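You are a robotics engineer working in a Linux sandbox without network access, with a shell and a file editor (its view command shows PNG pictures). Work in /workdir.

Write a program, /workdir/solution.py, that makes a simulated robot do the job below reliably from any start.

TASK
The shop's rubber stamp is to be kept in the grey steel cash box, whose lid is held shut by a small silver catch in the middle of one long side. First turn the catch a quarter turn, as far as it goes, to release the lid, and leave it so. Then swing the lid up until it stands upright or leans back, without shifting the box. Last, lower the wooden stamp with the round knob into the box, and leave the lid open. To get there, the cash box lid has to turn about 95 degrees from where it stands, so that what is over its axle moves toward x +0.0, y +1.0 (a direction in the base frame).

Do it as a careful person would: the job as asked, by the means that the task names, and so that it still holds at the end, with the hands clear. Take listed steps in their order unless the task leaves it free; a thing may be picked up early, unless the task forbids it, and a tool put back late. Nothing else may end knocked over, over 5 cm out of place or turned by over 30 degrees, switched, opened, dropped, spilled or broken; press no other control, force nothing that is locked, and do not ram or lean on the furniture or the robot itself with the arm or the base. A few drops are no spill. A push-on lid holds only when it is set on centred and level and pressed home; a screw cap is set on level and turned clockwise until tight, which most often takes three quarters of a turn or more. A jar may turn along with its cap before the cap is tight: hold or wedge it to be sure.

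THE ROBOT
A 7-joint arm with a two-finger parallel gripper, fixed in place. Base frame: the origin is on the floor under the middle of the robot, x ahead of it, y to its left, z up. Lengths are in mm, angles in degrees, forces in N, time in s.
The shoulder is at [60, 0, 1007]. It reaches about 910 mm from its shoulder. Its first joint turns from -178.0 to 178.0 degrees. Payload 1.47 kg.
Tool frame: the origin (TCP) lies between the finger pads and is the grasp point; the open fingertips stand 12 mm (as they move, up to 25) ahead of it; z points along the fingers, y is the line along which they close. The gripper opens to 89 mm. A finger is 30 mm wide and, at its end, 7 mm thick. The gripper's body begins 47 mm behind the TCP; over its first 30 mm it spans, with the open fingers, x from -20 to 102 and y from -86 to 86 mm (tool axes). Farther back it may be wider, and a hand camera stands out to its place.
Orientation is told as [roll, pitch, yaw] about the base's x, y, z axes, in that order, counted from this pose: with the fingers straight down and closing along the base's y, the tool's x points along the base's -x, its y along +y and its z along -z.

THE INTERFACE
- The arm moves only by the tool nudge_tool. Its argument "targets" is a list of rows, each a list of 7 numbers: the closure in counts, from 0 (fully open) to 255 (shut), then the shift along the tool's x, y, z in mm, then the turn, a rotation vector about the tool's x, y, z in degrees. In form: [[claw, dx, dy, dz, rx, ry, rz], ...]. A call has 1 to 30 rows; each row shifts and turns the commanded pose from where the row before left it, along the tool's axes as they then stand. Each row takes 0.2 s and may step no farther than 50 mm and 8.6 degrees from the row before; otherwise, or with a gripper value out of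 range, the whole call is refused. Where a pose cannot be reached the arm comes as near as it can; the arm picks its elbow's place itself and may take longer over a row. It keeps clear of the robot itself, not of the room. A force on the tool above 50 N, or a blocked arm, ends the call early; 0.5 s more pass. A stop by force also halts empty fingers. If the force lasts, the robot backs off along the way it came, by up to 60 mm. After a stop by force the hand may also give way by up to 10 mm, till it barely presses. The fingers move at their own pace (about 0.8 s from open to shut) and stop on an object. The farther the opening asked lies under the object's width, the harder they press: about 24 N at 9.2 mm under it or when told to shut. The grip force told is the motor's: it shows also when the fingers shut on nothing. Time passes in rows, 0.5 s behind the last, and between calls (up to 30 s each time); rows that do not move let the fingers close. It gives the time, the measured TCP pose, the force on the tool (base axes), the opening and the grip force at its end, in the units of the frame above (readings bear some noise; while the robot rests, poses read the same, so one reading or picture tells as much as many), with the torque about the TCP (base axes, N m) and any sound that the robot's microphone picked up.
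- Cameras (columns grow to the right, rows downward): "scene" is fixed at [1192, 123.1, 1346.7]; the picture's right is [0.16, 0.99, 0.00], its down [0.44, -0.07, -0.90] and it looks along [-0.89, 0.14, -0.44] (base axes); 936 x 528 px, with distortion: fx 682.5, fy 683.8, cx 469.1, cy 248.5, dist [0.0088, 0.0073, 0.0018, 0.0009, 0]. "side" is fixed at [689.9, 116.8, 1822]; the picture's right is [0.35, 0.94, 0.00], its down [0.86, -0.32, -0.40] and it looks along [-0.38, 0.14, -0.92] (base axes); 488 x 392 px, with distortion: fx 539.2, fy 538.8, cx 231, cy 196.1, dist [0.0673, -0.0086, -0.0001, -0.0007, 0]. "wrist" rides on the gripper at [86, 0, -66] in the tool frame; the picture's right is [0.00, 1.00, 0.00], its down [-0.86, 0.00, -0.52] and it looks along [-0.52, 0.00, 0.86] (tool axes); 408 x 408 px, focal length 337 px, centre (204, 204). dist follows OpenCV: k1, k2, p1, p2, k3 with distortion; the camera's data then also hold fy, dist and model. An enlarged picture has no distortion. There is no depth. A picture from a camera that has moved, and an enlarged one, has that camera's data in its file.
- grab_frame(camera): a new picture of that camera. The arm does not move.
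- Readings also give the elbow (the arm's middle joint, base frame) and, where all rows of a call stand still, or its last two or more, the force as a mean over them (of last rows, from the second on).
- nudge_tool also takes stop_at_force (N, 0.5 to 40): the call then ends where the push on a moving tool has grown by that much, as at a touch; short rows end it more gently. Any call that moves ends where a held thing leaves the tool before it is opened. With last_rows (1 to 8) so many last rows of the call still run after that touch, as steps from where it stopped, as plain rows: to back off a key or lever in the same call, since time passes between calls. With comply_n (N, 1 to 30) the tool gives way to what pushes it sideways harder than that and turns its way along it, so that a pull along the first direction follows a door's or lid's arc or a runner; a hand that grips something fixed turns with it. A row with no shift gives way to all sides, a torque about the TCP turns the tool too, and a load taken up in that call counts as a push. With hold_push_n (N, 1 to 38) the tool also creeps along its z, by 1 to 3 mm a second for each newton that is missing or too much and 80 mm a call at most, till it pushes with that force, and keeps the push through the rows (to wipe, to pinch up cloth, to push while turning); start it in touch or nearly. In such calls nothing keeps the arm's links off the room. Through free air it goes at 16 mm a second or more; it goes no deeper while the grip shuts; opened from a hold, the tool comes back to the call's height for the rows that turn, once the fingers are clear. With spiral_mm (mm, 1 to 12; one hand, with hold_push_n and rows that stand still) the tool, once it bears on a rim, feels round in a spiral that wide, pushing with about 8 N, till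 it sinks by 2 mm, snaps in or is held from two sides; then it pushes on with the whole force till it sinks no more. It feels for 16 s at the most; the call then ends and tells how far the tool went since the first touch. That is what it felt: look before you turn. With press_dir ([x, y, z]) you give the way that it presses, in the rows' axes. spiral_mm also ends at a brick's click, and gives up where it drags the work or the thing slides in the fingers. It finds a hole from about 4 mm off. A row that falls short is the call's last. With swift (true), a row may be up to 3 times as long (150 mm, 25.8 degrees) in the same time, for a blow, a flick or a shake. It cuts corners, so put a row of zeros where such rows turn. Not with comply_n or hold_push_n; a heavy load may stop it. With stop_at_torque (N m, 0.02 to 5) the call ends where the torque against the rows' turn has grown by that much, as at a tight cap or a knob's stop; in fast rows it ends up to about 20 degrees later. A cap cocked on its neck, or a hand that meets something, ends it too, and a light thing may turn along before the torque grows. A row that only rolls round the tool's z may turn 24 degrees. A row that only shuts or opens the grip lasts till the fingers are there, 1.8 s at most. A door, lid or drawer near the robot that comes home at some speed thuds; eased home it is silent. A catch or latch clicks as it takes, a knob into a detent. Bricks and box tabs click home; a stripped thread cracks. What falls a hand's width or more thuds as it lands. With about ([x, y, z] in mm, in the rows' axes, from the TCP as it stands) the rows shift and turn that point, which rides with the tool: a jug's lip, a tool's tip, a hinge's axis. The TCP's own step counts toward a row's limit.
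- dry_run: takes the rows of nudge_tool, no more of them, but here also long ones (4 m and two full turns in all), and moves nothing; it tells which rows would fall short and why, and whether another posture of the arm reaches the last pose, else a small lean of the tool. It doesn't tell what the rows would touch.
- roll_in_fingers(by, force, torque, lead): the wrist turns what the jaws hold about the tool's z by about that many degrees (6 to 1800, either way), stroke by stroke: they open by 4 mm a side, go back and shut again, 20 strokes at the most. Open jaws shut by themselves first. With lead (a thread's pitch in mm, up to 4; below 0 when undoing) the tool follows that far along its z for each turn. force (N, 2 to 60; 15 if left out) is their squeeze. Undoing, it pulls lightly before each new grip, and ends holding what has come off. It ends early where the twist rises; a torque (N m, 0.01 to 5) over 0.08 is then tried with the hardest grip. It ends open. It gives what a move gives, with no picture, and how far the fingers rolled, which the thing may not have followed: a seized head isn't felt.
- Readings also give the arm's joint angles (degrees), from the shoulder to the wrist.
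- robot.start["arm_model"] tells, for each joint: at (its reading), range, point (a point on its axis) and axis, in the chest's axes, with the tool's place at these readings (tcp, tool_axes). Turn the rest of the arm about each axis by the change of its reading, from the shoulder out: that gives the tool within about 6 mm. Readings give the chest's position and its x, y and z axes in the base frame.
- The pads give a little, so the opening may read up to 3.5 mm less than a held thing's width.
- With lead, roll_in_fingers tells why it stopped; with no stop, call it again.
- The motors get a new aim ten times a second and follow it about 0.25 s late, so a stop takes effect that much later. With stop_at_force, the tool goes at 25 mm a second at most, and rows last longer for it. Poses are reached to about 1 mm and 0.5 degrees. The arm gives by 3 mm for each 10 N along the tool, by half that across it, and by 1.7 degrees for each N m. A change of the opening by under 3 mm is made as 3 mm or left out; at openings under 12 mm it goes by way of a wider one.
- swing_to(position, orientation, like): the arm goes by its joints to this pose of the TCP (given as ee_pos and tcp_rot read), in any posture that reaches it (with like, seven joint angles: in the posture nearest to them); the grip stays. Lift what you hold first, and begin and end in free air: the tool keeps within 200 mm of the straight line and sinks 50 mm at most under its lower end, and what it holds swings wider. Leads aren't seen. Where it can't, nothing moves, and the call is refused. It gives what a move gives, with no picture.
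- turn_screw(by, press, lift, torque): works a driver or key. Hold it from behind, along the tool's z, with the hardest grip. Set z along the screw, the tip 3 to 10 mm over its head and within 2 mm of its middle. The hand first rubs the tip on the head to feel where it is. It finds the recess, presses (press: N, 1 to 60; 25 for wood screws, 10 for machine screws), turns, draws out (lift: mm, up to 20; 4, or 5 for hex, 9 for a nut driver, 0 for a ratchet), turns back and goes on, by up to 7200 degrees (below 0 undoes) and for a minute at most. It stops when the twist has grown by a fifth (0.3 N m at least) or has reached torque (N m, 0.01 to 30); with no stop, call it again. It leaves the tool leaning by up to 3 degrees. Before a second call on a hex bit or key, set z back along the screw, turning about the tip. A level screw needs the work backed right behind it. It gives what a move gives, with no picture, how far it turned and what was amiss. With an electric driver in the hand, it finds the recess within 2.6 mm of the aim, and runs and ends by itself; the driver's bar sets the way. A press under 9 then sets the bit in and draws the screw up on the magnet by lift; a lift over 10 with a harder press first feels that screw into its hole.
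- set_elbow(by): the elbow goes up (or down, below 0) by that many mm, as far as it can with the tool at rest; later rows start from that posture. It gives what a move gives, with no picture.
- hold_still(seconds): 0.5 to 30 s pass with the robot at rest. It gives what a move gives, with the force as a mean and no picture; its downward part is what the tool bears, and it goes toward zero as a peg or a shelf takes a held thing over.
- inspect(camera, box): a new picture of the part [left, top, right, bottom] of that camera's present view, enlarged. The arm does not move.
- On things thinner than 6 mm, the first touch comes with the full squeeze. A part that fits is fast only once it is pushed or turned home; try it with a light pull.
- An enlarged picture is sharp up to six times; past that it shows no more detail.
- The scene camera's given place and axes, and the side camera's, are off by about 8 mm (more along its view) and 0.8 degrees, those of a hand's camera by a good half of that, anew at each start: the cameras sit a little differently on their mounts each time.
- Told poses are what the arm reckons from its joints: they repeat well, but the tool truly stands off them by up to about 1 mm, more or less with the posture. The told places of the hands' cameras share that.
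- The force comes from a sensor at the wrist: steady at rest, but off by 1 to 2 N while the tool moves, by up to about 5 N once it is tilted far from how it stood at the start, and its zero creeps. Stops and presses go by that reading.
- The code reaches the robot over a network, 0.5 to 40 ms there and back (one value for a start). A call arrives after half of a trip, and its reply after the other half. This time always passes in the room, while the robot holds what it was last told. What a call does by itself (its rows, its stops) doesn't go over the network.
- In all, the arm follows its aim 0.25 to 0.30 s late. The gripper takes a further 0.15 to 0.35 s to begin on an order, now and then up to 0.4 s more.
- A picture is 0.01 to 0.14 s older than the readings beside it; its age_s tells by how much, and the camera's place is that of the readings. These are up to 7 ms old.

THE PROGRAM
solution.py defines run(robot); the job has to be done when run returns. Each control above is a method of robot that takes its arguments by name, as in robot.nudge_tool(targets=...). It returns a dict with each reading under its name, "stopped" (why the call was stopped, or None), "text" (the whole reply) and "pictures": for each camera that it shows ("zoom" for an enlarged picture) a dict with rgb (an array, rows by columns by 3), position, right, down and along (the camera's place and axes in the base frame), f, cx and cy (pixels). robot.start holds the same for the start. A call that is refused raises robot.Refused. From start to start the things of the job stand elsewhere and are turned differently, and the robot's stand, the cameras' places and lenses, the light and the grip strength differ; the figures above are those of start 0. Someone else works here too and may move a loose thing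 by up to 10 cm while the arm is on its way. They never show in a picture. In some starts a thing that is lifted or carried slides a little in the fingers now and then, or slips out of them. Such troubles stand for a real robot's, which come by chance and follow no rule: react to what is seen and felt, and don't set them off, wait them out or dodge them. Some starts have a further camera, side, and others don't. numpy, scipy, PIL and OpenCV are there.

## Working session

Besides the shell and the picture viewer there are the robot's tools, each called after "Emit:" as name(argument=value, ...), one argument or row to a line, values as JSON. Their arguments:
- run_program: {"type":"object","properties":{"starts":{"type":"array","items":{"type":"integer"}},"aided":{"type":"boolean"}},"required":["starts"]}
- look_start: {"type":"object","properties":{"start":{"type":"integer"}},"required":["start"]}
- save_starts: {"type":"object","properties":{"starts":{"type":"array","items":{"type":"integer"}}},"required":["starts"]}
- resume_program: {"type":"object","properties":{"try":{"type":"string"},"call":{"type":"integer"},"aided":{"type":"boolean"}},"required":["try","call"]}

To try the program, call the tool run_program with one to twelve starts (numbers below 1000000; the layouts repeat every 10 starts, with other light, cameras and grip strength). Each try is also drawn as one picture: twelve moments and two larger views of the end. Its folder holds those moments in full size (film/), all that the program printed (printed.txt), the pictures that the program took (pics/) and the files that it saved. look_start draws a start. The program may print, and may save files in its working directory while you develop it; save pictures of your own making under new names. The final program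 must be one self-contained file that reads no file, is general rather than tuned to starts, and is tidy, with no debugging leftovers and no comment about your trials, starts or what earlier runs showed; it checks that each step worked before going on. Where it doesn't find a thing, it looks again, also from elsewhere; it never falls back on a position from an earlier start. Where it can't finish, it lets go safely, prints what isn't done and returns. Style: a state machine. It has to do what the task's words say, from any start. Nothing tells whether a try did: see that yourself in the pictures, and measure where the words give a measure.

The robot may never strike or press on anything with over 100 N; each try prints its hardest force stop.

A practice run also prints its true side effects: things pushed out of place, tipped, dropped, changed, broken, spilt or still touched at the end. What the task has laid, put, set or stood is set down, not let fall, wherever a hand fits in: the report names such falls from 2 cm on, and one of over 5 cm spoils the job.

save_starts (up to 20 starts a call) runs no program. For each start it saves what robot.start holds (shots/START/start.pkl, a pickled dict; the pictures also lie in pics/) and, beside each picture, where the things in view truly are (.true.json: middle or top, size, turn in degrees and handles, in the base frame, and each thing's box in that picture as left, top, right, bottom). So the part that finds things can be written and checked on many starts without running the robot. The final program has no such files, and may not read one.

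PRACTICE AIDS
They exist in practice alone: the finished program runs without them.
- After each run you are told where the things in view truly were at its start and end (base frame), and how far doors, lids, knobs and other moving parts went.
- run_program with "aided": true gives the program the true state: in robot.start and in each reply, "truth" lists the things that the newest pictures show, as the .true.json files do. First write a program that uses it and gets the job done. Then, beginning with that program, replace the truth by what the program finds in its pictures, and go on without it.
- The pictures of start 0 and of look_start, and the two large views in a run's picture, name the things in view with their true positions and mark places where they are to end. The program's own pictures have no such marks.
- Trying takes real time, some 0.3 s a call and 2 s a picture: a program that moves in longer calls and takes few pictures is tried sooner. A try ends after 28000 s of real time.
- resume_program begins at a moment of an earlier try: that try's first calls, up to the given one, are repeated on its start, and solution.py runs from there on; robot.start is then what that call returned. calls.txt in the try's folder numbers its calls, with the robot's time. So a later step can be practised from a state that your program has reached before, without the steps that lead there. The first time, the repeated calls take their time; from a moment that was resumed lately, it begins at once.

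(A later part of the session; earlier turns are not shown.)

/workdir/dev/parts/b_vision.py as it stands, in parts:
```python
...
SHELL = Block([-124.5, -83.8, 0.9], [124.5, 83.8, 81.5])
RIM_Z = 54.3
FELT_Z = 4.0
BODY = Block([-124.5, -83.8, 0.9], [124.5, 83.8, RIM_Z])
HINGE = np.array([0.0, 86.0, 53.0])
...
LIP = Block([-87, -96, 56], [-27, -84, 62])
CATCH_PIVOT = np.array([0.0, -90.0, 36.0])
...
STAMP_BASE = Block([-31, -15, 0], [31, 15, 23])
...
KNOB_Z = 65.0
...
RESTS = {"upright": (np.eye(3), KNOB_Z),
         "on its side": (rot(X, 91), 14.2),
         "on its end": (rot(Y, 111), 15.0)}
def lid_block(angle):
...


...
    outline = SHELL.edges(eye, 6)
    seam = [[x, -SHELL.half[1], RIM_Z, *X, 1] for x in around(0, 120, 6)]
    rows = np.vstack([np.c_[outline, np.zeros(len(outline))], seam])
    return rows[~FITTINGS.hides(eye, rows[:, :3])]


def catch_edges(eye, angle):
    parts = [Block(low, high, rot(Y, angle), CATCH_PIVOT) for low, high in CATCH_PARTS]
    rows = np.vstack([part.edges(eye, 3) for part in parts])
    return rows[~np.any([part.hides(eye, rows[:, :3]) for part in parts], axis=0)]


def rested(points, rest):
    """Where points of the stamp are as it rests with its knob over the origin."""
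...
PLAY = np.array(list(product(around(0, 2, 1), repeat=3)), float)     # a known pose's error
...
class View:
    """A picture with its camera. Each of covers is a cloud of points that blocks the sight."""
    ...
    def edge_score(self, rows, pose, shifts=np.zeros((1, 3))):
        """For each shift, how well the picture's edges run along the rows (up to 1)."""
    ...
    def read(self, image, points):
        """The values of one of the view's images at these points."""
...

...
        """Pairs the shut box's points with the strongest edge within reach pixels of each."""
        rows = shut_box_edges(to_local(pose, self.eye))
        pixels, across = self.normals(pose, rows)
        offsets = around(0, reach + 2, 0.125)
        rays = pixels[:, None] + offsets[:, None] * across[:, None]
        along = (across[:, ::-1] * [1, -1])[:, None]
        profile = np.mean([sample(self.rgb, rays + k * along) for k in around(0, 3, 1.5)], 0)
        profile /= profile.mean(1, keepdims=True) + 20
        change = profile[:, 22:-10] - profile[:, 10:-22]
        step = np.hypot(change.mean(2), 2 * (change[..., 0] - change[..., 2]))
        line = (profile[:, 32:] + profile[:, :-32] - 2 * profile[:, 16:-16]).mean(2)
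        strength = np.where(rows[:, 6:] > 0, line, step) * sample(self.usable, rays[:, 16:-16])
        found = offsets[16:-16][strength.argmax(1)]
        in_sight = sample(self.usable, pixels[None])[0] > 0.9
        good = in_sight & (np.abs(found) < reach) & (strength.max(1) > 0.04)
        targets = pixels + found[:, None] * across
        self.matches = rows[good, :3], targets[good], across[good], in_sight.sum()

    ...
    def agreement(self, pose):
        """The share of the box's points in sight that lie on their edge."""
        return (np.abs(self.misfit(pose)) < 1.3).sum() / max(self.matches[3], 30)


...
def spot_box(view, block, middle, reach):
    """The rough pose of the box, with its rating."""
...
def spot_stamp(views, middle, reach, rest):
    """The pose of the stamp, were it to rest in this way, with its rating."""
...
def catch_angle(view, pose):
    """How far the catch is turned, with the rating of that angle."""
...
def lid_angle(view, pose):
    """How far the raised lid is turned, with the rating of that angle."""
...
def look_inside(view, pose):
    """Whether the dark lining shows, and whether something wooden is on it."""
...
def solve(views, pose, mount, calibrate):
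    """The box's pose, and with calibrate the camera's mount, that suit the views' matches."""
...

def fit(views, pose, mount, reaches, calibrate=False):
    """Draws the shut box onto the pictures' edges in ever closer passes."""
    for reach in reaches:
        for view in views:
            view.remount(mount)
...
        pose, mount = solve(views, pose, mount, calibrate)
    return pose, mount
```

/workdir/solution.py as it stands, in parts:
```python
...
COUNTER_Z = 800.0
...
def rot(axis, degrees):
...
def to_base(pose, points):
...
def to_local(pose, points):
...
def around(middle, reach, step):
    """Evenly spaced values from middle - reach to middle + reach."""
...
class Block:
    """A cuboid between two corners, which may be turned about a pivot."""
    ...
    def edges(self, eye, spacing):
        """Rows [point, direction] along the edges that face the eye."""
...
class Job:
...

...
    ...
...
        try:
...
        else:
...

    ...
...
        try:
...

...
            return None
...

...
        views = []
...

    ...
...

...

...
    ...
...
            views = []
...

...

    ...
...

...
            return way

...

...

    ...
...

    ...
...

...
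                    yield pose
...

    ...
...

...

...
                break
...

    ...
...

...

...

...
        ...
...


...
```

```bash
cd /workdir && python3 - <<'E'
p='dev/parts/b_vision.py';s=open(p).read()
a=s.index('def open_body');b=s.index('def catch_edges');s=s[:a]+s[b:]
s=s.replace('''# A shape gives, for an eye, rows [point, direction, is a dark line] along its edges.

def shut_box(eye):
''','''def shut_box_edges(eye):
    """Rows [point, direction, is the seam] along the edges that the eye sees."""
''')
s=s.replace('def match(self, shape, pose, reach):','def match(self, pose, reach):').replace("rows = shape(to_local","rows = shut_box_edges(to_local")
s=s.replace("Pairs the shape's points","Pairs the shut box's points").replace("The share of the shape's points","The share of the box's points")
s=s.replace('def fit(views, shape, pose,','def fit(views, pose,').replace('view.match(shape, pose, reach)','view.match(pose, reach)').replace('Draws the shape onto','Draws the shut box onto')
open(p,'w').write(s)
E
cat > dev/parts/c_arm.py <<'E'


# ----------------------------------------------------------------- the arm

POINTING_DOWN = np.diag([-1.0, 1.0, -1.0])     # the tool's axes at orientation [0, 0, 0]
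LEVEL = np.array([Z, X, Y]).T                  # fingers toward +y, camera on top
CAMERA = np.array([86.0, 0.0, -66.0])
FINGERTIP = 24.7                               # ahead of the TCP with the jaws nearly shut
SHOULDER = np.array([60.0, 0.0, 1007.0])
WRIST_BEHIND_TCP = 247.0
WRIST_REACH = 705.0
ELBOW_UP = [20, 0, -5, 90, 45, 65, -105]
WIDE_OPEN = 88.9


class GiveUp(Exception):
    """The job can't go on."""


def counts(opening):
    return int(round(np.interp(opening, [0, 7.2, 11.2, 21, 29.5, 36.5, 54.2, WIDE_OPEN],
                               [255, 235, 225, 195, 170, 150, 100, 0])))


def tool_axes(heading, dip, roll=0.0):
    """The tool turned left from +y by heading, dipped below level and rolled."""
    return rot(Z, heading) @ rot(X, -dip) @ rot(Y, roll) @ LEVEL


def aimed(target, distance, axes, above=10.0):
    """The TCP that shows the target a few degrees above the wrist picture's middle."""
    return target - axes @ (CAMERA + distance * rot(Y, above - 31.2) @ Z)


def hand_points(opening):
    """Points on the fingers and, with room to spare, around the hand, in the tool frame."""
    jaw, knuckle = opening / 2, 60 + opening / 3
    return np.array([
        *product(around(0, 15, 5), (-jaw - 8, -jaw, jaw, jaw + 8), (FINGERTIP, 10)),
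        *product(around(0, 15, 5), (-jaw - 18, jaw + 18), (0, -15)),
        *product((-24, 0, 24), around(0, knuckle + 1, knuckle / 5), (-30, -55, -80)),
        *product((45, 65, 85, 108), (-34, 0, 34), (-42, -70, -100)),
        *product((-52, 0, 52), (-56, 0, 56), (-85, -130, -180, -230))], float)


class Arm:
    """Moves the tool through poses given in the base frame."""

    def __init__(self, robot):
        self.robot = robot
        self.opening = robot.start["grip_width"]
        self.note(robot.start)
        self.commanded = self.position, self.axes

    def note(self, reply):
        self.position = np.array(reply["ee_pos"], float)
        self.axes = Rotation.from_euler("xyz", reply["tcp_rot"], degrees=True).as_matrix() @ POINTING_DOWN
        self.width = reply["grip_width"]
        self.force = np.array(reply.get("mean force", reply["wrist_force"]))
        self.torque = np.array(reply["torque"])

    def stance(self):
        """The commanded pose of the unrolled tool as [x, y, z, heading, dip]."""
        position, axes = self.commanded
        heading = np.degrees(np.arctan2(axes[1, 1], axes[0, 1]))
        dip = np.degrees(np.arctan2(-axes[2, 2], axes[2, 0]))
        return np.r_[position, (heading + 240) % 360 - 240, dip]

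    def follow(self, poses, step=30.0, turn=8.0, opening=None, settle=0, **options):
        """Goes straight from pose to pose; tells whether it came all the way."""
        if opening is not None:
            self.opening = opening
        rows = []
        position, axes = self.commanded
        for goal, goal_axes in poses:
            swing = Rotation.from_matrix(axes.T @ goal_axes).as_rotvec()
            count = int(max(np.linalg.norm(goal - position) / step,
                            np.degrees(np.linalg.norm(swing)) / turn)) + 1
            for _ in range(count):
                rows.append(np.r_[(goal - position) @ axes, np.degrees(swing)] / count)
                axes = axes @ Rotation.from_rotvec(swing / count).as_matrix()
            position = goal
        rows = [[counts(self.opening), *row.tolist()] for row in rows + [np.zeros(6)] * settle]
        for first in range(0, len(rows), 30):
            reply = self.robot.nudge_tool(targets=rows[first:first + 30], **options)
            self.note(reply)
            if reply["stopped"] or "out of reach" in reply["text"]:
                break
        else:
            if np.linalg.norm(self.position - position) < 8:
                self.commanded = position, axes
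                return True
        self.commanded = self.position, self.axes
        return False

    def move(self, position, axes, **options):
        return self.follow([(position, axes)], **options)

    def shift(self, offset, **options):
        position, axes = self.commanded
        return self.move(position + offset, axes, **options)

    def back_off(self, distance, **options):
        return self.shift(-distance * self.commanded[1][:, 2], **options)

    def grip(self, opening):
        self.follow([], opening=opening, settle=3)

    def swing(self, position, axes):
        orientation = Rotation.from_matrix(axes @ POINTING_DOWN).as_euler("xyz", degrees=True)
        self.note(self.robot.swing_to(position=position.tolist(), orientation=orientation.tolist(),
                                      like=ELBOW_UP))
        self.commanded = self.position, self.axes

    def look(self, mount):
        """A new wrist view, without the parts that the fingers cover."""
        picture = self.robot.grab_frame(camera="wrist")["pictures"]["wrist"]
        jaw, tip = self.width / 2, np.interp(self.width, [35, 50, WIDE_OPEN], [FINGERTIP, 22.5, 12])
        finger = np.array(list(product((-18, 20), (jaw - 4, jaw + 24), (-40, tip + 4))))
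        return View(picture, mount, [finger * [1, side, 1] @ self.axes.T + self.position for side in (-1, 1)])


# --------------------------------------------- ways around the open cash box

def clearance(box, points, stances):
    """The least distance from the open box of tool-frame points, at any of the stances."""
    walls = [Block([x - 2, -84, 0], [x + 2, 84, 56]) for x in (-123, 123)]
    walls += [Block([-125, y - 2, 0], [125, y + 2, 56]) for y in (-82, 82)]
    cloud = np.vstack([points @ tool_axes(*stance[3:]).T + stance[:3] for stance in stances])
    cloud = to_local(box, cloud)
    return min(block.distance(cloud).min() for block in (*walls, lid_block(100), lid_block(108)))


def within_reach(stance):
    wrist = stance[:3] - WRIST_BEHIND_TCP * tool_axes(*stance[3:])[:, 2]
    return np.linalg.norm(wrist - SHOULDER) < WRIST_REACH


def ways(box, start, goal):
    """Chains of stances from start to goal: the straight one, then ones in front of the lid."""
    def before_lid(stance, limit):
        x, y, z = to_local(box, stance[:3])
        return np.r_[to_base(box, [x, min(y, limit), z]), stance[3:]]

    for limit in (np.inf, -15, -80, -160):
        corners = [start, before_lid(start, limit), before_lid(goal, limit), goal]
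        way = [start]
        for first, last in zip(corners, corners[1:]):
            change = last - first
            count = int(np.ceil(max(np.linalg.norm(change[:3]) / 20, np.linalg.norm(change[3:]) / 7) - 0.01))
            way.extend(np.linspace(first, last, count + 1)[1:])
        yield np.array(way)
E
cat > dev/parts/d_job.py <<'E'


# ------------------------------------------------------- the state machine

DROP_SPOT = np.array([-55.0, -15.0])       # where the knob is to end, in the box's frame
CARRY_Z = KNOB_Z + RIM_Z + 16              # the knob's height as the stamp crosses the rim
STAMP_OPENING = 46.0
MOST_VISITS = 8


class Job:
    """Each state is a method that does one step, checks it and returns the next state."""

    def __init__(self, robot):
        self.robot = robot
        self.arm = Arm(robot)
        self.mount = np.zeros(6)     # the wrist camera's offset from its told place
        self.box = None
        self.box_guesses = self.guess_box()
        self.stamp, self.rest = None, "upright"
        self.stamp_in_box = False
        self.grasp = None            # the stance that grips the knob, counted from the knob
        self.holding = False
        self.catch_turned = self.lid_open = self.stamp_set_down = False

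    def run(self):
        state, visits = self.find_box, {}
        try:
            while state is not None:
                name = state.__name__
                visits[name] = visits.get(name, 0) + 1
                if visits[name] > MOST_VISITS:
                    raise GiveUp(f"too many attempts to {name.replace('_', ' ')}")
                state = state()
        except (GiveUp, self.robot.Refused) as reason:
            self.give_up(reason)
        else:
            print("Done: the catch is turned, the lid is open and the stamp is in the box.")

    # Finding and measuring the box

    def find_box(self):
        self.box = next(self.box_guesses, None)
        if self.box is None:
            raise GiveUp("the cash box was not found")
        try:
            self.arm.swing(*self.overview())
        except self.robot.Refused:
            return self.find_box
        return self.check_box

    def check_box(self):
        """Looks at the box from above and picks the step that is due."""
        self.arm.move(*self.overview(), opening=WIDE_OPEN, settle=2)
        view = self.arm.look(self.mount)
        (shut, shut_rating), (opened, open_rating) = (
            spot_box(view, block, self.box, 200) for block in (SHELL, BODY))
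        if max(shut_rating, open_rating) < 0.35:
            return self.find_box
        lining, self.stamp_in_box = look_inside(view, opened)
        seen = opened if lining else shut
        moved = self.offset(seen)
        if moved > 12 or not self.catch_turned:
            self.box = seen
        if moved > 45:
            return self.check_box
        if not lining:
            self.lid_open = False
            return self.survey_box
        angle, rating = lid_angle(view, self.box)
        self.lid_open = angle > 90 and rating > 0.1
        if not self.lid_open:
            return self.check_box
        if self.stamp_in_box and self.stamp_set_down:
            return None
        self.stamp_set_down = False
        return self.find_stamp

    def survey_box(self):
        """Measures the box, and the wrist camera's mount with it, from three sides."""
        askew = tool_axes(self.box[3] - 10, 40, 70)
        stations = [(self.overview(), WIDE_OPEN),
                    ((aimed(to_base(self.box, [0, -40, 55]), 330, askew), askew), 21),
                    (self.front_view(), 21)]
        views = []
        for station, opening in stations:
            self.arm.move(*station, opening=opening, settle=2)
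            view = self.arm.look(self.mount)
            fit([view], spot_box(view, SHELL, self.box, 60)[0], self.mount, (8, 4, 2), calibrate=True)
            views.append(view)
        box, mount = fit(views, *solve(views, self.box, self.mount, True), (4, 2), calibrate=True)
        if min(view.agreement(box) for view in views) < 0.55:
            return self.check_box
        self.box, self.mount = box, mount
        return self.check_catch

    def check_catch(self):
        self.arm.move(*self.front_view(), opening=21, settle=2)
        view = self.arm.look(self.mount)
        box, _ = fit([view], self.box, self.mount, (8, 4, 2))
        angle, rating = catch_angle(view, box)
        if view.agreement(box) < 0.7 or rating < 0.2:
            return self.check_box
        self.box = box
        self.catch_turned = self.catch_turned and angle > 80
        self.catch = 90 if angle > 80 else 0 if angle < 10 else angle
        return self.open_lid if self.catch_turned else self.turn_catch

    # Opening it

    def turn_catch(self):
        arm = self.arm

        def at_catch(y, roll):
            return self.at([0, y, CATCH_PIVOT[2]], 0, roll)

        if not (arm.move(*at_catch(-175, self.catch), settle=2) and self.box_stayed()):
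            return self.check_catch
        if arm.move(*at_catch(-140, self.catch)) and arm.move(*at_catch(-120.5, self.catch),
                                                             step=4, stop_at_force=5):
            arm.grip(0)
            if 4 < arm.width < 9 and arm.move(*at_catch(-120.5, 84), turn=6, settle=2):
                free_twist = arm.torque @ arm.axes[:, 2]
                for roll in range(87, 98):
                    arm.move(*at_catch(-120.5, roll), turn=2, settle=2)
                    self.catch_turned = free_twist - arm.torque @ arm.axes[:, 2] > 0.22
                    if self.catch_turned:
                        break
            arm.grip(21)
        arm.back_off(50, step=10)
        return self.check_catch

    def open_lid(self):
        """Lifts the lip on the lower finger, then lets the lid lean back against the upper one."""
        arm = self.arm

        def at_lip(y):
            return self.at([LIP.middle[0], y, LIP.middle[2]], 0, 90)

        def on_arc(angle, dip, lip_point, across, depth):
            contact = HINGE + rot(X, -angle) @ (np.r_[LIP.middle[0], lip_point] - HINGE)
            return self.at(contact + rot(X, -dip) @ [0, depth - FINGERTIP, across], dip, 90)

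        def lifting(angle):
            return on_arc(angle, angle * 72 / 82, (-88.5, 56), 11.5 / 2, 0)

        def leaning(angle):
            dip = np.interp(angle, [84, 105], [72, 60])
            return on_arc(angle, dip, (-97, 62), -24 / 2, 8.5 / np.cos(np.radians(angle - dip)))

        if not (arm.move(*at_lip(-215), settle=2) and self.box_stayed()):
            return self.check_catch
        free = arm.move(*at_lip(-135)) and arm.move(*at_lip(-112.5), step=4, stop_at_force=5)
        if free:
            arm.grip(11.5)
            unloaded = arm.force
            free = (arm.follow(map(lifting, (0, 2, 4)), settle=2)
                    and np.linalg.norm(arm.force - unloaded) < 15)
        if not free:
            arm.move(*at_lip(-112.5) if arm.opening < 21 else arm.commanded, step=4)
            arm.grip(21)
            arm.back_off(60, step=10)
            self.catch_turned = False
            return self.check_catch
        if arm.follow(map(lifting, range(6, 83, 2))):
            arm.grip(24)
            arm.follow(map(leaning, np.linspace(85, 106, 15)), settle=2)
        arm.back_off(40, step=6, opening=34)
        return self.check_box

    # Putting the stamp in

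    def find_stamp(self):
        for target in self.stamp_lookouts():
            views = []
            for heading, dip, distance in self.ways_to_look(target):
                position = aimed(target + 30 * Z, distance, tool_axes(heading, dip), above=4)
                self.travel(np.r_[position, heading, dip], opening=WIDE_OPEN, settle=2)
                views.append(self.arm.look(self.mount))
            if self.see_stamp(views, target, 190, least=0.28, sure=0.36):
                return self.reach_stamp
        raise GiveUp("the stamp was not found")

    def reach_stamp(self):
        """Hovers over the knob and makes sure that it is still there."""
        self.grasp = self.plan_grasp()
        expected, rest = self.stamp, self.rest
        if not self.travel(self.hover(self.grasp_stance(self.grasp)), opening=STAMP_OPENING, settle=2):
            return self.rise
        if not self.see_stamp([self.arm.look(self.mount)], expected, 40, least=0.25, sure=1):
            return self.rise
        if self.rest != rest or np.linalg.norm((self.stamp - expected)[:2]) > 6:
            return self.reach_stamp
        return self.grasp_stamp

    def grasp_stamp(self):
        arm = self.arm
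        stance = self.grasp_stance(self.grasp)
        axes = tool_axes(*stance[3:])
        if arm.follow([(self.hover(stance)[:3], axes), (stance[:3], axes)], step=5, stop_at_force=5):
            arm.grip(0)
            self.holding = 24 < arm.width < 32
            if self.holding:
                return self.carry_stamp
        return self.release

    def carry_stamp(self):
        """Keeps the stamp just off the counter, and lifts it only to cross the rim."""
        arm = self.arm
        start = arm.stance()
        corners = STAMP_BASE.middle + STAMP_BASE.half * list(product((-1, 1), repeat=3))
        load = (to_base(self.stamp, rested(corners, self.rest)) - start[:3]) @ tool_axes(*start[3:])

        def over_rim(way):
            gap = BODY.distance(to_local(self.box, way[:, :3] - self.grasp[:3]) * [1, 1, 0])
            height = np.interp(gap, [55, 95], [CARRY_Z, KNOB_Z + 15])
            way[:, 2] = self.box[2] + self.grasp[2] + height
            return way

        goal = self.drop_stance(self.grasp, KNOB_Z + FELT_Z + 15)
        arrived = self.travel(goal, load, None if self.stamp_in_box else over_rim, step=21)
        self.holding = arm.width > 10
        if not self.holding:
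            self.stamp = np.r_[arm.position[:2], self.stamp[2:]]
            return self.rise
        return self.set_down if arrived else self.carry_stamp

    def set_down(self):
        """Lowers the stamp until it bears on the box's floor."""
        arm = self.arm
        floor = self.drop_stance(self.grasp, RESTS[self.rest][1] + FELT_Z)[2]
        touched = self.lower(floor)
        self.holding = arm.width > 10
        if not self.holding:
            return self.rise
        self.stamp_set_down = touched
        return self.release

    def release(self):
        self.arm.grip(STAMP_OPENING)
        self.holding = False
        self.arm.back_off(60, step=10)
        return self.rise

    def rise(self):
        self.arm.shift(max(0.0, COUNTER_Z + 130 - self.arm.position[2]) * Z, step=15)
        self.travel(np.r_[self.overview()[0], self.box[3], 42])
        return self.check_box

    # What the states share

    def at(self, point, dip, roll=0.0):
        """A tool pose that is given in the box's frame."""
        return to_base(self.box, point), tool_axes(self.box[3], dip, roll)

    def overview(self):
        return self.at([0, -125, 280], 42)

    def front_view(self):
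        return self.at([0, -260, 90], 8)

    def offset(self, pose):
        """How far a corner of the box would be from where it is thought to be."""
        corners = SHELL.half * [[1, 1, 0], [-1, -1, 0]]
        return np.linalg.norm(to_base(pose, corners) - to_base(self.box, corners), axis=1).max()

    def guess_box(self):
        """Places to look for the box: where the fixed cameras see it, then along the counter."""
        for camera in ("scene", "side", "scene"):
            if camera in self.robot.start["pictures"]:
                view = View(self.robot.grab_frame(camera=camera)["pictures"][camera])
                pose, rating = spot_box(view, SHELL, np.array([480, 400, COUNTER_Z]), 280)
                if rating > 0.35:
                    yield pose
        for x in (450, 700, 200):
            yield np.array([x, 400, COUNTER_Z, 0])

    def box_stayed(self):
        view = self.arm.look(self.mount)
        eye = to_local(self.box, view.eye)
        rows = np.vstack([catch_edges(eye, self.catch), LIP.edges(eye, 6)])
        return view.edge_score(rows, self.box, PLAY).max() > 0.2

    def stamp_lookouts(self):
        """Places to look for the stamp, the likeliest first."""
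        if self.stamp_in_box:
            return [to_base(self.box, [x, 0, FELT_Z]) for x in (-30, 30)]
        places = [to_base(self.box, [x, y, 0]) for x, y in
                  ((-270, 20), (-200, 0), (-260, 150), (-400, 40), (250, 20))]
        if self.stamp is not None:
            places.insert(0, np.r_[self.stamp[:2], self.box[2]])
        return places

    def ways_to_look(self, target):
        """Two of heading, dip and distance; steep or from the free side near the box."""
        x, _, _ = to_local(self.box, target)
        if self.stamp_in_box:
            return (-20, 35, 400), (10, 50, 380)
        if -230 < x < 0:
            return (-20, 30, 420), (0, 50, 380)
        return (35, 15, 430), (10, 35, 450)

    def see_stamp(self, views, middle, reach, least, sure):
        """Notes the stamp's pose and rest if the views show it near middle."""
        best = least
        for rest in RESTS:
            pose, rating = spot_stamp(views, middle, reach, rest)
            if rating > best:
                best, self.stamp, self.rest = rating, pose, rest
            if rating > sure:
                break
        return best > least

    def grasp_stance(self, grasp):
        return grasp + np.r_[self.stamp[:3] + RESTS[self.rest][1] * Z, 0, 0]

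    def drop_stance(self, grasp, knob_height):
        return grasp + np.r_[to_base(self.box, np.r_[DROP_SPOT, knob_height]), 0, 0]

    def hover(self, stance):
        back = -tool_axes(*stance[3:])[:, 2]
        return stance + np.r_[back * (self.box[2] + 124 - stance[2]) / back[2], 0, 0]

    def plan_grasp(self):
        """The grasp of the knob from above that best keeps the hand off the box."""
        upright = self.rest == "upright"
        hand, choices = hand_points(STAMP_OPENING), []
        for heading, dip in product(range(-200, 90, 10), range(60, 121, 15)):
            axes = tool_axes(heading, dip)
            askew = abs(axes[:, 1] @ rot(Z, self.stamp[3]) @ RESTS[self.rest][0] @ Z)
            grasp = np.r_[-axes[:, 2] * (8 if upright else 17), heading, dip]
            stance = self.grasp_stance(grasp)
            stances = [*np.linspace(stance, self.hover(stance), 4), self.drop_stance(grasp, CARRY_Z),
                       self.drop_stance(grasp, RESTS[self.rest][1])]
            room = clearance(self.box, hand, stances)
            if askew < 0.2 and room > 1 and all(map(within_reach, stances)):
                strain = abs(heading - self.box[3]) / 40 + abs(dip - 90) / 6 + 10 * askew
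                choices.append((min(room, 14) - strain, grasp))
        if not choices:
            raise GiveUp("the hand has no room to take the stamp")
        return max(choices, key=lambda choice: choice[0])[1]

    def travel(self, goal, load=np.zeros((0, 3)), reshape=None, **options):
        """Goes to a stance by the first way that is clear of the open box."""
        points = np.vstack([hand_points(max(self.arm.width, options.get("opening", 0))), load])
        choices = [reshape(way) if reshape else way for way in ways(self.box, self.arm.stance(), goal)]
        way = max(choices, key=lambda way: min(round(clearance(self.box, points, way)), 12))
        return self.arm.follow([(stance[:3], tool_axes(*stance[3:])) for stance in way], **options)

    def lower(self, floor):
        """Goes down, slowly near the TCP height floor; tells whether something was met."""
        arm, touch = self.arm, np.inf
        for height, step in ((floor + 12, 5), (floor - 10, 1)):
            while not arm.shift((height - arm.commanded[0][2]) * Z, step=step, stop_at_force=3):
                level = arm.position[2]
                if arm.width < 10 or level < floor + 4 or touch - level < 3:
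                    return True
                touch, step = level, 1
        return False

    def give_up(self, reason):
        try:
            if self.holding:
                self.lower(self.drop_stance(self.grasp, RESTS[self.rest][1])[2])
                self.release()
        except self.robot.Refused as refusal:
            print(f"Could not let go: {refusal}")
        steps = (("turning the catch", self.catch_turned), ("opening the lid", self.lid_open),
                 ("setting the stamp down in the box", self.stamp_set_down and self.stamp_in_box))
        print(f"Stopped, as {reason}. Not done: {', '.join(step for step, done in steps if not done)}.")


def run(robot):
    Job(robot).run()
E
cat > dev/trace_part.py <<'E'


# ---- development tracing
import pickle as _pk, functools as _ft, time as _time
_T=[];_LOG=[];_truth={}
def _fmt(v):
    if isinstance(v,np.ndarray): return str(np.round(v,1).tolist()) if v.size<12 else '..'
    if isinstance(v,(tuple,list)): return '('+','.join(map(_fmt,v))+')'
    if isinstance(v,(float,np.floating)): return f'{v:.2f}'
    if isinstance(v,(str,int,bool,np.integer,np.bool_)): return str(v)
    return getattr(v,'__name__','')
def _wrap(f):
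    @_ft.wraps(f)
    def g(*a,**k):
        t=_time.process_time();r=f(*a,**k);_T.append(f"  {f.__name__} {' '.join(x for x in a if isinstance(x,str))} -> {_fmt(r)} {_time.process_time()-t:.1f}s");return r
    return g
for _n in 'spot_box spot_stamp catch_angle lid_angle look_inside fit'.split(): globals()[_n]=_wrap(globals()[_n])
View.agreement=_wrap(View.agreement)
for _n in 'box_stayed plan_grasp lower'.split(): setattr(Job,_n,_wrap(getattr(Job,_n)))
_S=[]
def _state(f):
    @_ft.wraps(f)
    def g(s):
        _T.append('STATE '+f.__name__+'  '+str(_truth));_S.append(f.__name__);return f(s)
    return g
for _n in 'find_box check_box survey_box check_catch turn_catch open_lid find_stamp reach_stamp grasp_stamp carry_stamp set_down release rise'.split(): setattr(Job,_n,_state(getattr(Job,_n)))
class _Spy:
    def __init__(s,r): s._r=r;s.start=r.start;s.Refused=r.Refused;s.last=r.start
    def __getattr__(s,n):
        def f(**k):
            o=getattr(s._r,n)(**k)
            for t in o.get('truth',[]) or []:
                if 'catch' in t['name'] or 'lid' in t['name']: _truth[t['name'][9:]]=(t.get('now'),t.get('pivot'))
                if 'souv' in t['name']: _truth['stamp']=(t['centre'],t['yaw'],t['tilt'])
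            if 'ee_pos' in o:
                s.last=o;snd=[l for l in o['text'].split('\n') if 'sound' in l.lower() or 'reach' in l]
                _T.append(f"    t{o['time_s']} {n[:5]} {len(k.get('targets',[]))} {o['ee_pos']} {o['tcp_rot']} F{o['wrist_force']} T{o['torque']} w{o['grip_width']} q{[round(q) for q in o['joint angles']]} {(o['stopped'] or '')[:60]} {snd or ''}")
            elif n=='grab_frame':
                l=s.last;_T.append(f'    pic {len(_LOG)}')
                _LOG.append(dict(pic=o['pictures'][k['camera']],cam=k['camera'],p=np.array(l['ee_pos']),R=Rotation.from_euler('xyz',l['tcp_rot'],degrees=True).as_matrix()@POINTING_DOWN,w=l['grip_width'],truth=o.get('truth')))
            return o
        return f
def run(robot):
    try: Job(_Spy(robot)).run()
    finally:
        open('trace.txt','w').write('\n'.join(_T)+'\n');_pk.dump(_LOG,open('log.pkl','wb'))
        if len(_S)!=16: print(' '.join(_S))
E
cat > dev/build.sh <<'E'
#!/bin/sh
cd /workdir; cat dev/parts/*.py "$@" > solution.py; python3 -c "import solution"; rm -rf __pycache__
E
chmod +x dev/build.sh; dev/build.sh dev/trace_part.py; wc -l solution.py
```

```text
936 solution.py
```

Emit:
run_program(
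  starts=[22,23,27],
  aided=true,
)

```text
start 22: the program ran to its end; ended at 125 s after 59 calls; force stops 0; side effects: none; picture: runs/010_start22/film.png
truly, at the start (base frame, mm): cash box catch middle [566.0, 221.0, 844.0], turned to 0.0 degrees (shut 0.0, open 90.0); cash box lid middle [542.0, 309.0, 876.0], turned to -0.0 degrees (shut 0.0, open 105.0); souvenir stamp middle [212.0, 351.0, 839.0], turned -33.0 degrees
truly, at the end (base frame, mm): cash box catch middle [569.0, 222.0, 833.0], turned to 90.0 degrees (shut 0.0, open 90.0); cash box lid middle [514.0, 439.0, 934.0], turned to 105.0 degrees (shut 0.0, open 105.0); souvenir stamp middle [491.0, 285.0, 843.0], turned -33.0 degrees; cash box top [542.0, 311.0, 804.0], turned 12.0 degrees; cash box middle [542.0, 312.0, 828.0], turned 12.0 degrees
truly, parts that move: cash box catch turns from 0 (shut) to 90 (open) degrees: 0 at the start, 0 to 90 on the way, 90 at the end; cash box lid turns from 0 (shut) to 105 (open) degrees: -0 at the start, -0 to 105 on the way, 105 at the end; ink pad lid turns from 0 (shut) to 120 (open) degrees: -0 at the start, -0 to -0 on the way, -0 at the end; cupboard door turns from 0 (shut) to 108 (open) degrees: 0 at the start, 0 to 0 on the way, 0 at the end; parcel scale tare button slides from 0 (shut) to 2 (open) mm: -0 at the start, -0 to -0 on the way, -0 at the end; bath start key slides from 0 (shut) to 3 (open) mm: -0 at the start, -0 to -0 on the way, -0 at the end; printer power switch slides from 0 (shut) to 10 (open) mm: 0 at the start, 0 to 0 on the way, 0 at the end; bath timer dial turns from 0 (shut) to 180 (open) degrees: 0 at the start, 0 to 0 on the way, 0 at the end
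Done: the catch is turned, the lid is open and the stamp is in the box.
find_box check_box check_box survey_box check_catch turn_catch check_catch open_lid check_box find_stamp reach_stamp grasp_stamp carry_stamp set_down release rise check_box

start 23: the program ran to its end; ended at 119 s after 57 calls; force stops 0; side effects: none; picture: runs/010_start23/film.png
truly, at the start (base frame, mm): cash box catch middle [590.0, 286.0, 844.0], turned to 0.0 degrees (shut 0.0, open 90.0); cash box lid middle [586.0, 376.0, 876.0], turned to -0.0 degrees (shut 0.0, open 105.0); souvenir stamp middle [329.0, 339.0, 839.0], turned 131.0 degrees
truly, at the end (base frame, mm): cash box catch middle [595.0, 286.0, 833.0], turned to 90.0 degrees (shut 0.0, open 90.0); cash box lid middle [588.0, 509.0, 934.0], turned to 105.0 degrees (shut 0.0, open 105.0); souvenir stamp middle [535.0, 363.0, 843.0], turned 137.0 degrees; cash box top [588.0, 379.0, 804.0], turned -1.0 degrees; cash box middle [588.0, 380.0, 828.0], turned -1.0 degrees
truly, parts that move: cash box catch turns from 0 (shut) to 90 (open) degrees: 0 at the start, 0 to 90 on the way, 90 at the end; cash box lid turns from 0 (shut) to 105 (open) degrees: -0 at the start, -0 to 105 on the way, 105 at the end; cupboard door turns from 0 (shut) to 108 (open) degrees: 0 at the start, 0 to 0 on the way, 0 at the end; ink pad lid turns from 0 (shut) to 120 (open) degrees: -0 at the start, -0 to -0 on the way, -0 at the end; parcel scale tare button slides from 0 (shut) to 2 (open) mm: -0 at the start, -0 to -0 on the way, -0 at the end; printer power switch slides from 0 (shut) to 10 (open) mm: 0 at the start, 0 to 0 on the way, 0 at the end; bath start key slides from 0 (shut) to 3 (open) mm: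 -0 at the start, -0 to -0 on the way, -0 at the end; print key slides from 0 (shut) to 3 (open) mm: -0 at the start, -0 to -0 on the way, -0 at the end
Done: the catch is turned, the lid is open and the stamp is in the box.

start 27: the program ran to its end; ended at 119 s after 57 calls; force stops 0; side effects: none; picture: runs/010_start27/film.png
truly, at the start (base frame, mm): cash box catch middle [468.0, 368.0, 844.0], turned to 0.0 degrees (shut 0.0, open 90.0); cash box lid middle [473.0, 458.0, 876.0], turned to -0.0 degrees (shut 0.0, open 105.0); souvenir stamp middle [219.0, 460.0, 839.0], turned -17.0 degrees
truly, at the end (base frame, mm): cash box catch middle [472.0, 367.0, 833.0], turned to 90.0 degrees (shut 0.0, open 90.0); cash box lid middle [488.0, 591.0, 934.0], turned to 105.0 degrees (shut 0.0, open 105.0); souvenir stamp middle [419.0, 452.0, 843.0], turned -16.0 degrees; cash box top [475.0, 461.0, 804.0], turned -6.0 degrees; cash box middle [475.0, 462.0, 828.0], turned -6.0 degrees; ink pad lid middle [425.0, 662.0, 815.0], turned to -0.0 degrees (shut 0.0, open 120.0); ink pad middle [425.0, 665.0, 806.0], turned 0.0 degrees
truly, parts that move: cash box catch turns from 0 (shut) to 90 (open) degrees: 0 at the start, 0 to 90 on the way, 90 at the end; cash box lid turns from 0 (shut) to 105 (open) degrees: -0 at the start, -0 to 105 on the way, 105 at the end; ink pad lid turns from 0 (shut) to 120 (open) degrees: -0 at the start, -0 to -0 on the way, -0 at the end; cupboard door turns from 0 (shut) to 108 (open) degrees: 0 at the start, 0 to 0 on the way, 0 at the end; top stock unit drawer slides from 0 (shut) to 515 (open) mm: 0 at the start, 0 to 0 on the way, 0 at the end; bath start key slides from 0 (shut) to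 3 (open) mm: -0 at the start, -0 to -0 on the way, -0 at the end; bath timer dial turns from 0 (shut) to 180 (open) degrees: 0 at the start, 0 to 0 on the way, 0 at the end; printer power switch slides from 0 (shut) to 10 (open) mm: 0 at the start, 0 to 0 on the way, 0 at the end
Done: the catch is turned, the lid is open and the stamp is in the box.
```

```bash
cd /workdir && cut -c1-190 runs/010_start22/trace.txt
```

```text
STATE find_box  {}
    pic 0
  spot_box  -> ([521.0, 358.0, 800.0, 12.0],0.56) 1.2s
    t3.2 swing 0 [547.1, 235.4, 1079.4] [0.0, 47.9, -78.0] F[0.5, 0.1, -0.2] T[0.03, 0.06, 0.06] w88.9 q[5, 10, 2, 97, 48, 82, -106]  
STATE check_box  {'catch': (0.0, [562.0, 224.0, 836.0]), 'lid': (-0.0, [525.0, 396.0, 853.0]), 'stamp': ([212.0, 351.0, 839.0], -33.0, 0), 'id': (-0.0, [425.0, 601.0, 809.0])}
    t4.4 nudge 3 [546.9, 235.3, 1080.5] [0.0, 47.9, -78.0] F[0.0, 0.1, -0.2] T[0.04, 0.02, 0.01] w88.9 q[6, 10, 2, 96, 48, 82, -106]  
    pic 1
  spot_box  -> ([548.0, 312.0, 800.0, 15.3],0.68) 1.0s
  spot_box  -> ([556.0, 328.0, 800.0, 12.7],0.43) 0.8s
  look_inside  -> (False,False) 0.0s
STATE check_box  {'catch': (0.0, [562.0, 224.0, 836.0]), 'lid': (-0.0, [525.0, 396.0, 853.0]), 'stamp': ([212.0, 351.0, 839.0], -33.0, 0), 'id': (-0.0, [425.0, 601.0, 809.0])}
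    t7.6 nudge 4 [581.3, 191.2, 1080.4] [-0.5, 48.1, -75.1] F[-0.1, 0.1, -0.5] T[0.08, 0.02, 0.0] w88.9 q[1, 19, 0, 84, 46, 92, -109]  
    pic 2
  spot_box  -> ([545.0, 315.0, 800.0, 13.3],0.73) 0.6s
  spot_box  -> ([529.0, 321.0, 800.0, 12.0],0.48) 0.6s
  look_inside  -> (False,False) 0.0s
STATE survey_box  {'catch': (0.0, [562.0, 224.0, 836.0]), 'lid': (-0.0, [525.0, 396.0, 853.0]), 'stamp': ([212.0, 351.0, 839.0], -33.0, 0), 'id': (-0.0, [425.0, 601.0, 809.0])}
    t9.9 nudge 3 [573.6, 194.1, 1080.8] [0.2, 48.1, -76.7] F[0.0, 0.2, 0.1] T[0.01, 0.01, 0.01] w88.9 q[2, 16, 0, 89, 47, 88, -108]  
    pic 3
  spot_box  -> ([545.0, 312.0, 800.0, 14.0],0.73) 0.1s
  fit  -> ([543.7, 311.0, 800.1, 12.6],[0.0, 0.8, 3.0, -0.0, 0.2, -0.1]) 0.0s
    t13.0 nudge 12 [595.5, 101.1, 1019.3] [-48.4, 15.2, -163.6] F[-0.5, 0.2, -0.3] T[0.04, -0.04, -0.05] w21.3 q[-1, 18, -8, 96, 51, 85, -47]  
    pic 4
  spot_box  -> ([546.0, 310.0, 800.0, 12.7],0.50) 0.1s
  fit  -> ([542.0, 309.1, 800.0, 12.5],[0.8, -0.1, 0.8, 0.2, 0.2, -0.2]) 0.0s
    t16.3 nudge 13 [604.9, 62.4, 890.6] [1.3, 82.1, -75.5] F[-0.2, 0.1, -0.2] T[0.07, 0.02, -0.01] w21.3 q[-20, 53, 3, 77, 61, 106, -136]  
    pic 5
  spot_box  -> ([544.0, 313.0, 800.0, 14.0],0.78) 0.1s
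  fit  -> ([544.0, 308.6, 800.0, 12.3],[-0.0, -0.2, -0.2, 0.3, 0.2, -0.3]) 0.0s
  fit  -> ([541.8, 312.4, 800.3, 12.3],[-0.6, -2.8, 2.8, 0.3, 0.3, -0.2]) 0.1s
  agreement  -> 0.90 0.0s
  agreement  -> 0.99 0.0s
  agreement  -> 0.98 0.0s
STATE check_catch  {'catch': (0.0, [562.0, 224.0, 836.0]), 'lid': (-0.0, [525.0, 396.0, 853.0]), 'stamp': ([212.0, 351.0, 839.0], -33.0, 0), 'id': (-0.0, [425.0, 601.0, 809.0])}
    t17.7 nudge 3 [597.4, 59.2, 890.1] [1.1, 82.1, -76.4] F[0.0, 0.4, -0.5] T[0.1, 0.03, 0.04] w21.3 q[-20, 51, 3, 80, 61, 106, -138]  
    pic 6
  fit  -> ([541.6, 312.4, 800.3, 12.3],[-0.6, -2.8, 2.8, 0.3, 0.3, -0.2]) 0.0s
  catch_angle  -> (0,0.39) 0.1s
  agreement  -> 0.98 0.0s
STATE turn_catch  {'catch': (0.0, [562.0, 224.0, 836.0]), 'lid': (-0.0, [525.0, 396.0, 853.0]), 'stamp': ([212.0, 351.0, 839.0], -33.0, 0), 'id': (-0.0, [425.0, 601.0, 809.0])}
    t19.6 nudge 6 [578.2, 142.3, 836.9] [-62.2, 89.9, -139.9] F[0.0, 0.3, -0.6] T[0.14, 0.03, 0.02] w21.3 q[-16, 56, 6, 88, 67, 101, -144]  
    pic 7
  box_stayed  -> True 0.0s
    t20.6 nudge 2 [571.6, 176.3, 836.8] [-68.8, 89.8, -146.6] F[0.1, 0.2, -0.4] T[0.11, 0.03, 0.04] w21.3 q[-14, 54, 8, 91, 69, 97, -145]  
    t22.1 nudge 5 [567.3, 195.7, 836.8] [-55.6, 89.9, -133.3] F[-0.3, 0.1, -0.3] T[0.09, 0.02, -0.03] w21.3 q[-12, 53, 8, 93, 70, 95, -146]  
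    t23.8 nudge 3 [567.5, 195.7, 837.2] [131.9, 90.0, 54.0] F[1.5, 0.0, 0.4] T[0.15, 0.04, -0.02] w6.1 q[-12, 53, 8, 93, 70, 95, -146]  
    t28.4 nudge 16 [567.7, 195.5, 836.8] [-89.9, 6.0, -167.8] F[0.6, 0.8, -2.3] T[0.02, 0.0, 0.12] w6.1 q[-7, 53, 2, 93, 74, 99, -63]  
    t29.7 nudge 4 [567.7, 195.5, 837.2] [-89.8, 3.2, -167.8] F[-0.4, -0.1, -2.2] T[-0.09, -0.04, -0.03] w6.1 q[-7, 53, 2, 93, 74, 99, -60]  
    t30.8 nudge 3 [567.7, 195.5, 837.0] [-89.9, 2.2, -167.8] F[-0.4, 0.0, -2.1] T[-0.1, -0.02, -0.01] w6.1 q[-7, 53, 2, 93, 74, 99, -59]  
    t32.0 nudge 3 [567.7, 195.5, 836.8] [-89.9, 1.1, -167.8] F[-0.4, 0.2, -2.1] T[-0.04, -0.02, -0.02] w6.1 q[-7, 53, 2, 93, 74, 99, -58]  
    t33.1 nudge 3 [567.7, 195.5, 836.9] [-89.9, 0.0, -167.8] F[-0.5, 0.0, -2.0] T[-0.06, -0.02, -0.03] w6.1 q[-7, 53, 2, 93, 74, 99, -57]  
    t34.2 nudge 3 [567.8, 195.5, 837.0] [-89.8, -0.1, -167.8] F[-0.2, 0.0, -1.7] T[0.1, -0.31, 0.01] w6.1 q[-7, 53, 2, 93, 74, 99, -57]  
    t36.7 nudge 3 [567.2, 195.9, 837.0] [-90.1, -1.0, -167.7] F[-0.3, 0.0, -0.4] T[0.1, 0.02, -0.03] w20.9 q[-7, 53, 2, 93, 74, 99, -56]  
    t38.3 nudge 5 [577.7, 146.8, 836.3] [-90.1, -1.0, -167.7] F[-0.4, 0.1, -0.2] T[0.08, 0.01, -0.03] w20.9 q[-11, 56, 0, 88, 71, 104, -55]  
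STATE check_catch  {'catch': (90.0, [561.0, 223.0, 836.0]), 'lid': (-0.0, [525.0, 395.0, 853.0]), 'stamp': ([212.0, 351.0, 839.0], -33.0, 0), 'id': (-0.0, [425.0, 601.0, 809.0])}
    t41.6 nudge 14 [596.8, 58.9, 890.6] [-0.8, 81.9, -78.5] F[-0.1, 0.2, -0.3] T[0.09, 0.02, 0.01] w20.9 q[-22, 51, 4, 81, 60, 105, -137]  
    pic 8
  fit  -> ([541.0, 312.0, 800.3, 12.2],[-0.6, -2.8, 2.8, 0.3, 0.3, -0.2]) 0.0s
  catch_angle  -> (90,0.50) 0.1s
  agreement  -> 0.96 0.0s
STATE open_lid  {'catch': (90.0, [561.0, 223.0, 836.0]), 'lid': (-0.0, [525.0, 395.0, 853.0]), 'stamp': ([212.0, 351.0, 839.0], -33.0, 0), 'id': (-0.0, [425.0, 601.0, 809.0])}
    t45.1 nudge 14 [530.3, 90.5, 860.1] [-89.8, 0.3, -167.8] F[0.1, 0.3, -0.2] T[0.08, 0.03, 0.04] w20.9 q[-15, 48, -4, 98, 66, 108, -60]  
    pic 9
  box_stayed  -> True 0.0s
    t46.3 nudge 3 [513.7, 168.6, 859.3] [-90.2, -0.1, -167.9] F[-0.3, 0.2, -0.1] T[0.06, 0.0, -0.03] w20.9 q[-8, 43, -2, 107, 72, 102, -62]  
    t48.0 nudge 6 [508.7, 190.8, 860.4] [-90.2, 0.0, -167.8] F[0.1, -0.3, 0.0] T[0.06, 0.01, 0.01] w20.9 q[-7, 42, 0, 109, 73, 100, -62]  
    t49.5 nudge 3 [508.7, 190.7, 860.4] [-90.2, 0.0, -167.9] F[-0.3, 0.1, -0.3] T[0.09, 0.02, -0.02] w10.6 q[-7, 42, 0, 109, 73, 100, -62]  
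    t51.1 nudge 5 [508.4, 190.8, 875.6] [-86.5, 0.3, -167.9] F[0.0, 0.5, -2.5] T[0.01, 0.04, 0.03] w11.0 q[-6, 38, -1, 111, 72, 97, -60]  
    t57.6 nudge 30 [484.0, 304.9, 1035.2] [-33.7, -0.1, -167.9] F[0.2, -0.7, -0.1] T[0.05, -0.02, 0.0] w10.6 q[16, 2, 7, 110, 36, 66, -4]  
    t59.9 nudge 9 [471.9, 362.2, 1052.0] [-17.9, 0.0, -167.9] F[0.2, 0.3, -0.2] T[0.02, 0.03, 0.0] w10.6 q[24, 7, 12, 97, 16, 69, 18]  
    t61.5 nudge 3 [471.7, 362.1, 1052.2] [-18.0, 0.1, -167.9] F[0.0, 0.5, 0.2] T[0.04, 0.03, 0.0] w23.9 q[24, 7, 12, 98, 16, 69, 18]  
    t65.4 nudge 17 [457.7, 426.4, 1030.9] [-29.7, -0.1, -167.9] F[0.1, 0.0, 0.0] T[0.01, 0.02, 0.02] w23.9 q[25, 10, 15, 101, 28, 58, 14]  
    t67.5 nudge 7 [462.0, 407.0, 1065.9] [-29.7, -0.1, -167.9] F[0.1, 0.3, 0.0] T[-0.02, 0.01, 0.01] w33.8 q[23, 8, 14, 98, 28, 64, 14]  
STATE check_box  {'catch': (90.0, [561.0, 223.0, 836.0]), 'lid': (105.0, [525.0, 395.0, 853.0]), 'stamp': ([212.0, 351.0, 839.0], -33.0, 0), 'id': (-0.0, [425.0, 601.0, 809.0])}
    t70.8 nudge 14 [566.6, 190.3, 1080.3] [0.3, 47.8, -77.8] F[-0.4, 0.1, -0.4] T[0.06, -0.03, -0.04] w88.9 q[0, 14, 2, 92, 46, 87, -108]  
    pic 10
  spot_box  -> ([533.0, 313.0, 800.3, 12.0],0.46) 0.8s
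  spot_box  -> ([541.0, 312.0, 800.3, 12.7],0.67) 0.9s
  look_inside  -> (True,False) 0.0s
  lid_angle  -> (103.00,0.25) 0.2s
STATE find_stamp  {'catch': (90.0, [561.0, 223.0, 836.0]), 'lid': (105.0, [525.0, 395.0, 853.0]), 'stamp': ([212.0, 351.0, 839.0], -33.0, 0), 'id': (-0.0, [425.0, 601.0, 809.0])}
    t76.2 nudge 14 [431.5, 48.7, 1018.9] [0.9, 74.8, -54.3] F[-0.1, 0.4, -0.2] T[0.06, 0.02, 0.03] w88.9 q[-17, 22, -2, 100, 42, 122, -145]  
    pic 11
    t79.1 nudge 12 [308.3, 74.0, 1119.8] [-0.5, 54.9, -80.3] F[0.2, 0.1, -0.4] T[0.07, 0.02, 0.03] w88.9 q[-19, -31, -6, 133, 43, 110, -120]  
    pic 12
  spot_stamp upright -> ([210.8, 350.3, 800.3, 147.8],0.55) 9.2s
STATE reach_stamp  {'catch': (90.0, [561.0, 223.0, 836.0]), 'lid': (105.0, [525.0, 395.0, 853.0]), 'stamp': ([212.0, 351.0, 839.0], -33.0, 0), 'id': (-0.0, [425.0, 601.0, 809.0])}
  plan_grasp  -> [0.0, -0.0, 8.0, 60.0, 90.0] 0.2s
    t94.0 nudge 21 [210.0, 351.1, 923.5] [0.1, -0.1, -29.9] F[0.0, -0.2, -0.1] T[0.02, -0.01, 0.0] w46.0 q[-2, -32, 63, 137, 32, 63, -109]  
    pic 13
  spot_stamp upright -> ([212.1, 351.2, 800.3, 147.8],0.54) 1.1s
  spot_stamp on its side -> ([209.4, 385.1, 800.3, 147.8],0.26) 2.2s
  spot_stamp on its end -> ([188.5, 365.4, 800.3, 148.9],0.37) 2.1s
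STATE grasp_stamp  {'catch': (90.0, [561.0, 223.0, 836.0]), 'lid': (105.0, [525.0, 395.0, 853.0]), 'stamp': ([212.0, 351.0, 839.0], -33.0, 0), 'id': (None, None)}
    t102.4 nudge 12 [211.0, 352.2, 873.2] [0.1, 0.0, -29.9] F[0.3, 0.2, 0.2] T[-0.04, 0.05, 0.0] w46.0 q[-7, -27, 72, 141, 33, 53, -108]  
    t104.1 nudge 3 [211.2, 351.9, 873.2] [0.1, 0.0, -29.9] F[0.3, 0.2, 0.5] T[-0.05, 0.02, 0.0] w28.5 q[-6, -27, 71, 141, 33, 53, -108]  
STATE carry_stamp  {'catch': (90.0, [561.0, 223.0, 836.0]), 'lid': (105.0, [525.0, 395.0, 853.0]), 'stamp': ([212.0, 351.0, 839.0], -33.0, 1), 'id': (None, None)}
    t109.5 nudge 24 [490.0, 286.6, 943.5] [0.1, -0.1, -29.9] F[0.3, 0.1, -0.1] T[-0.03, 0.05, 0.0] w28.5 q[-18, 17, 57, 108, -16, 63, -105]  
STATE set_down  {'catch': (90.0, [561.0, 223.0, 836.0]), 'lid': (105.0, [525.0, 395.0, 853.0]), 'stamp': ([491.0, 286.0, 909.0], -33.0, 1), 'id': (-0.0, [425.0, 601.0, 809.0])}
    t112.2 nudge 11 [489.8, 286.6, 889.3] [0.1, 0.0, -29.9] F[-0.2, -0.2, -0.4] T[0.02, -0.04, 0.0] w28.5 q[-15, 22, 54, 113, -21, 56, -102]  
    t115.9 nudge 23 [490.0, 286.3, 877.6] [0.1, 0.0, -29.9] F[0.1, 0.1, 0.5] T[-0.03, 0.02, 0.01] w28.5 q[-14, 23, 53, 113, -22, 54, -101] stopped in row 16: the force on the tool changed by
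  lower  -> True 0.0s
STATE release  {'catch': (90.0, [561.0, 223.0, 836.0]), 'lid': (105.0, [525.0, 395.0, 853.0]), 'stamp': ([491.0, 285.0, 843.0], -33.0, 1), 'id': (-0.0, [425.0, 601.0, 809.0])}
    t117.4 nudge 3 [490.0, 286.3, 877.6] [0.1, 0.0, -29.9] F[0.3, 0.0, 0.0] T[-0.01, 0.04, 0.0] w46.0 q[-14, 23, 53, 113, -22, 54, -101]  
    t119.3 nudge 7 [489.8, 286.4, 937.8] [0.1, 0.0, -29.9] F[-0.2, -0.3, -0.4] T[0.03, -0.02, 0.0] w46.0 q[-17, 17, 56, 109, -16, 62, -105]  
STATE rise  {'catch': (90.0, [561.0, 223.0, 836.0]), 'lid': (105.0, [525.0, 395.0, 853.0]), 'stamp': ([491.0, 285.0, 843.0], -33.0, 0), 'id': (-0.0, [425.0, 601.0, 809.0])}
    t120.1 nudge 1 [489.5, 286.4, 937.9] [0.1, 0.0, -29.9] F[-0.2, 0.1, -0.2] T[-0.01, -0.04, 0.0] w46.0 q[-17, 17, 56, 109, -16, 62, -105]  
    t122.8 nudge 11 [567.6, 190.0, 1081.4] [-0.1, 47.9, -78.1] F[0.2, 0.5, -0.7] T[0.07, 0.03, 0.04] w46.0 q[-44, 21, 55, 93, 32, 79, -99]  
STATE check_box  {'catch': (90.0, [561.0, 223.0, 836.0]), 'lid': (105.0, [525.0, 395.0, 853.0]), 'stamp': ([491.0, 285.0, 843.0], -33.0, 0), 'id': (-0.0, [425.0, 601.0, 809.0])}
    t124.5 nudge 3 [567.7, 189.3, 1080.7] [-0.1, 48.1, -78.2] F[-0.1, 0.3, -0.5] T[0.03, 0.01, 0.01] w88.5 q[-44, 21, 55, 93, 32, 79, -99]  
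    pic 14
  spot_box  -> ([532.0, 312.0, 800.3, 12.0],0.45) 1.0s
  spot_box  -> ([544.0, 312.0, 800.3, 14.0],0.65) 0.9s
  look_inside  -> (True,True) 0.0s
  lid_angle  -> (106.00,0.25) 0.2s
```

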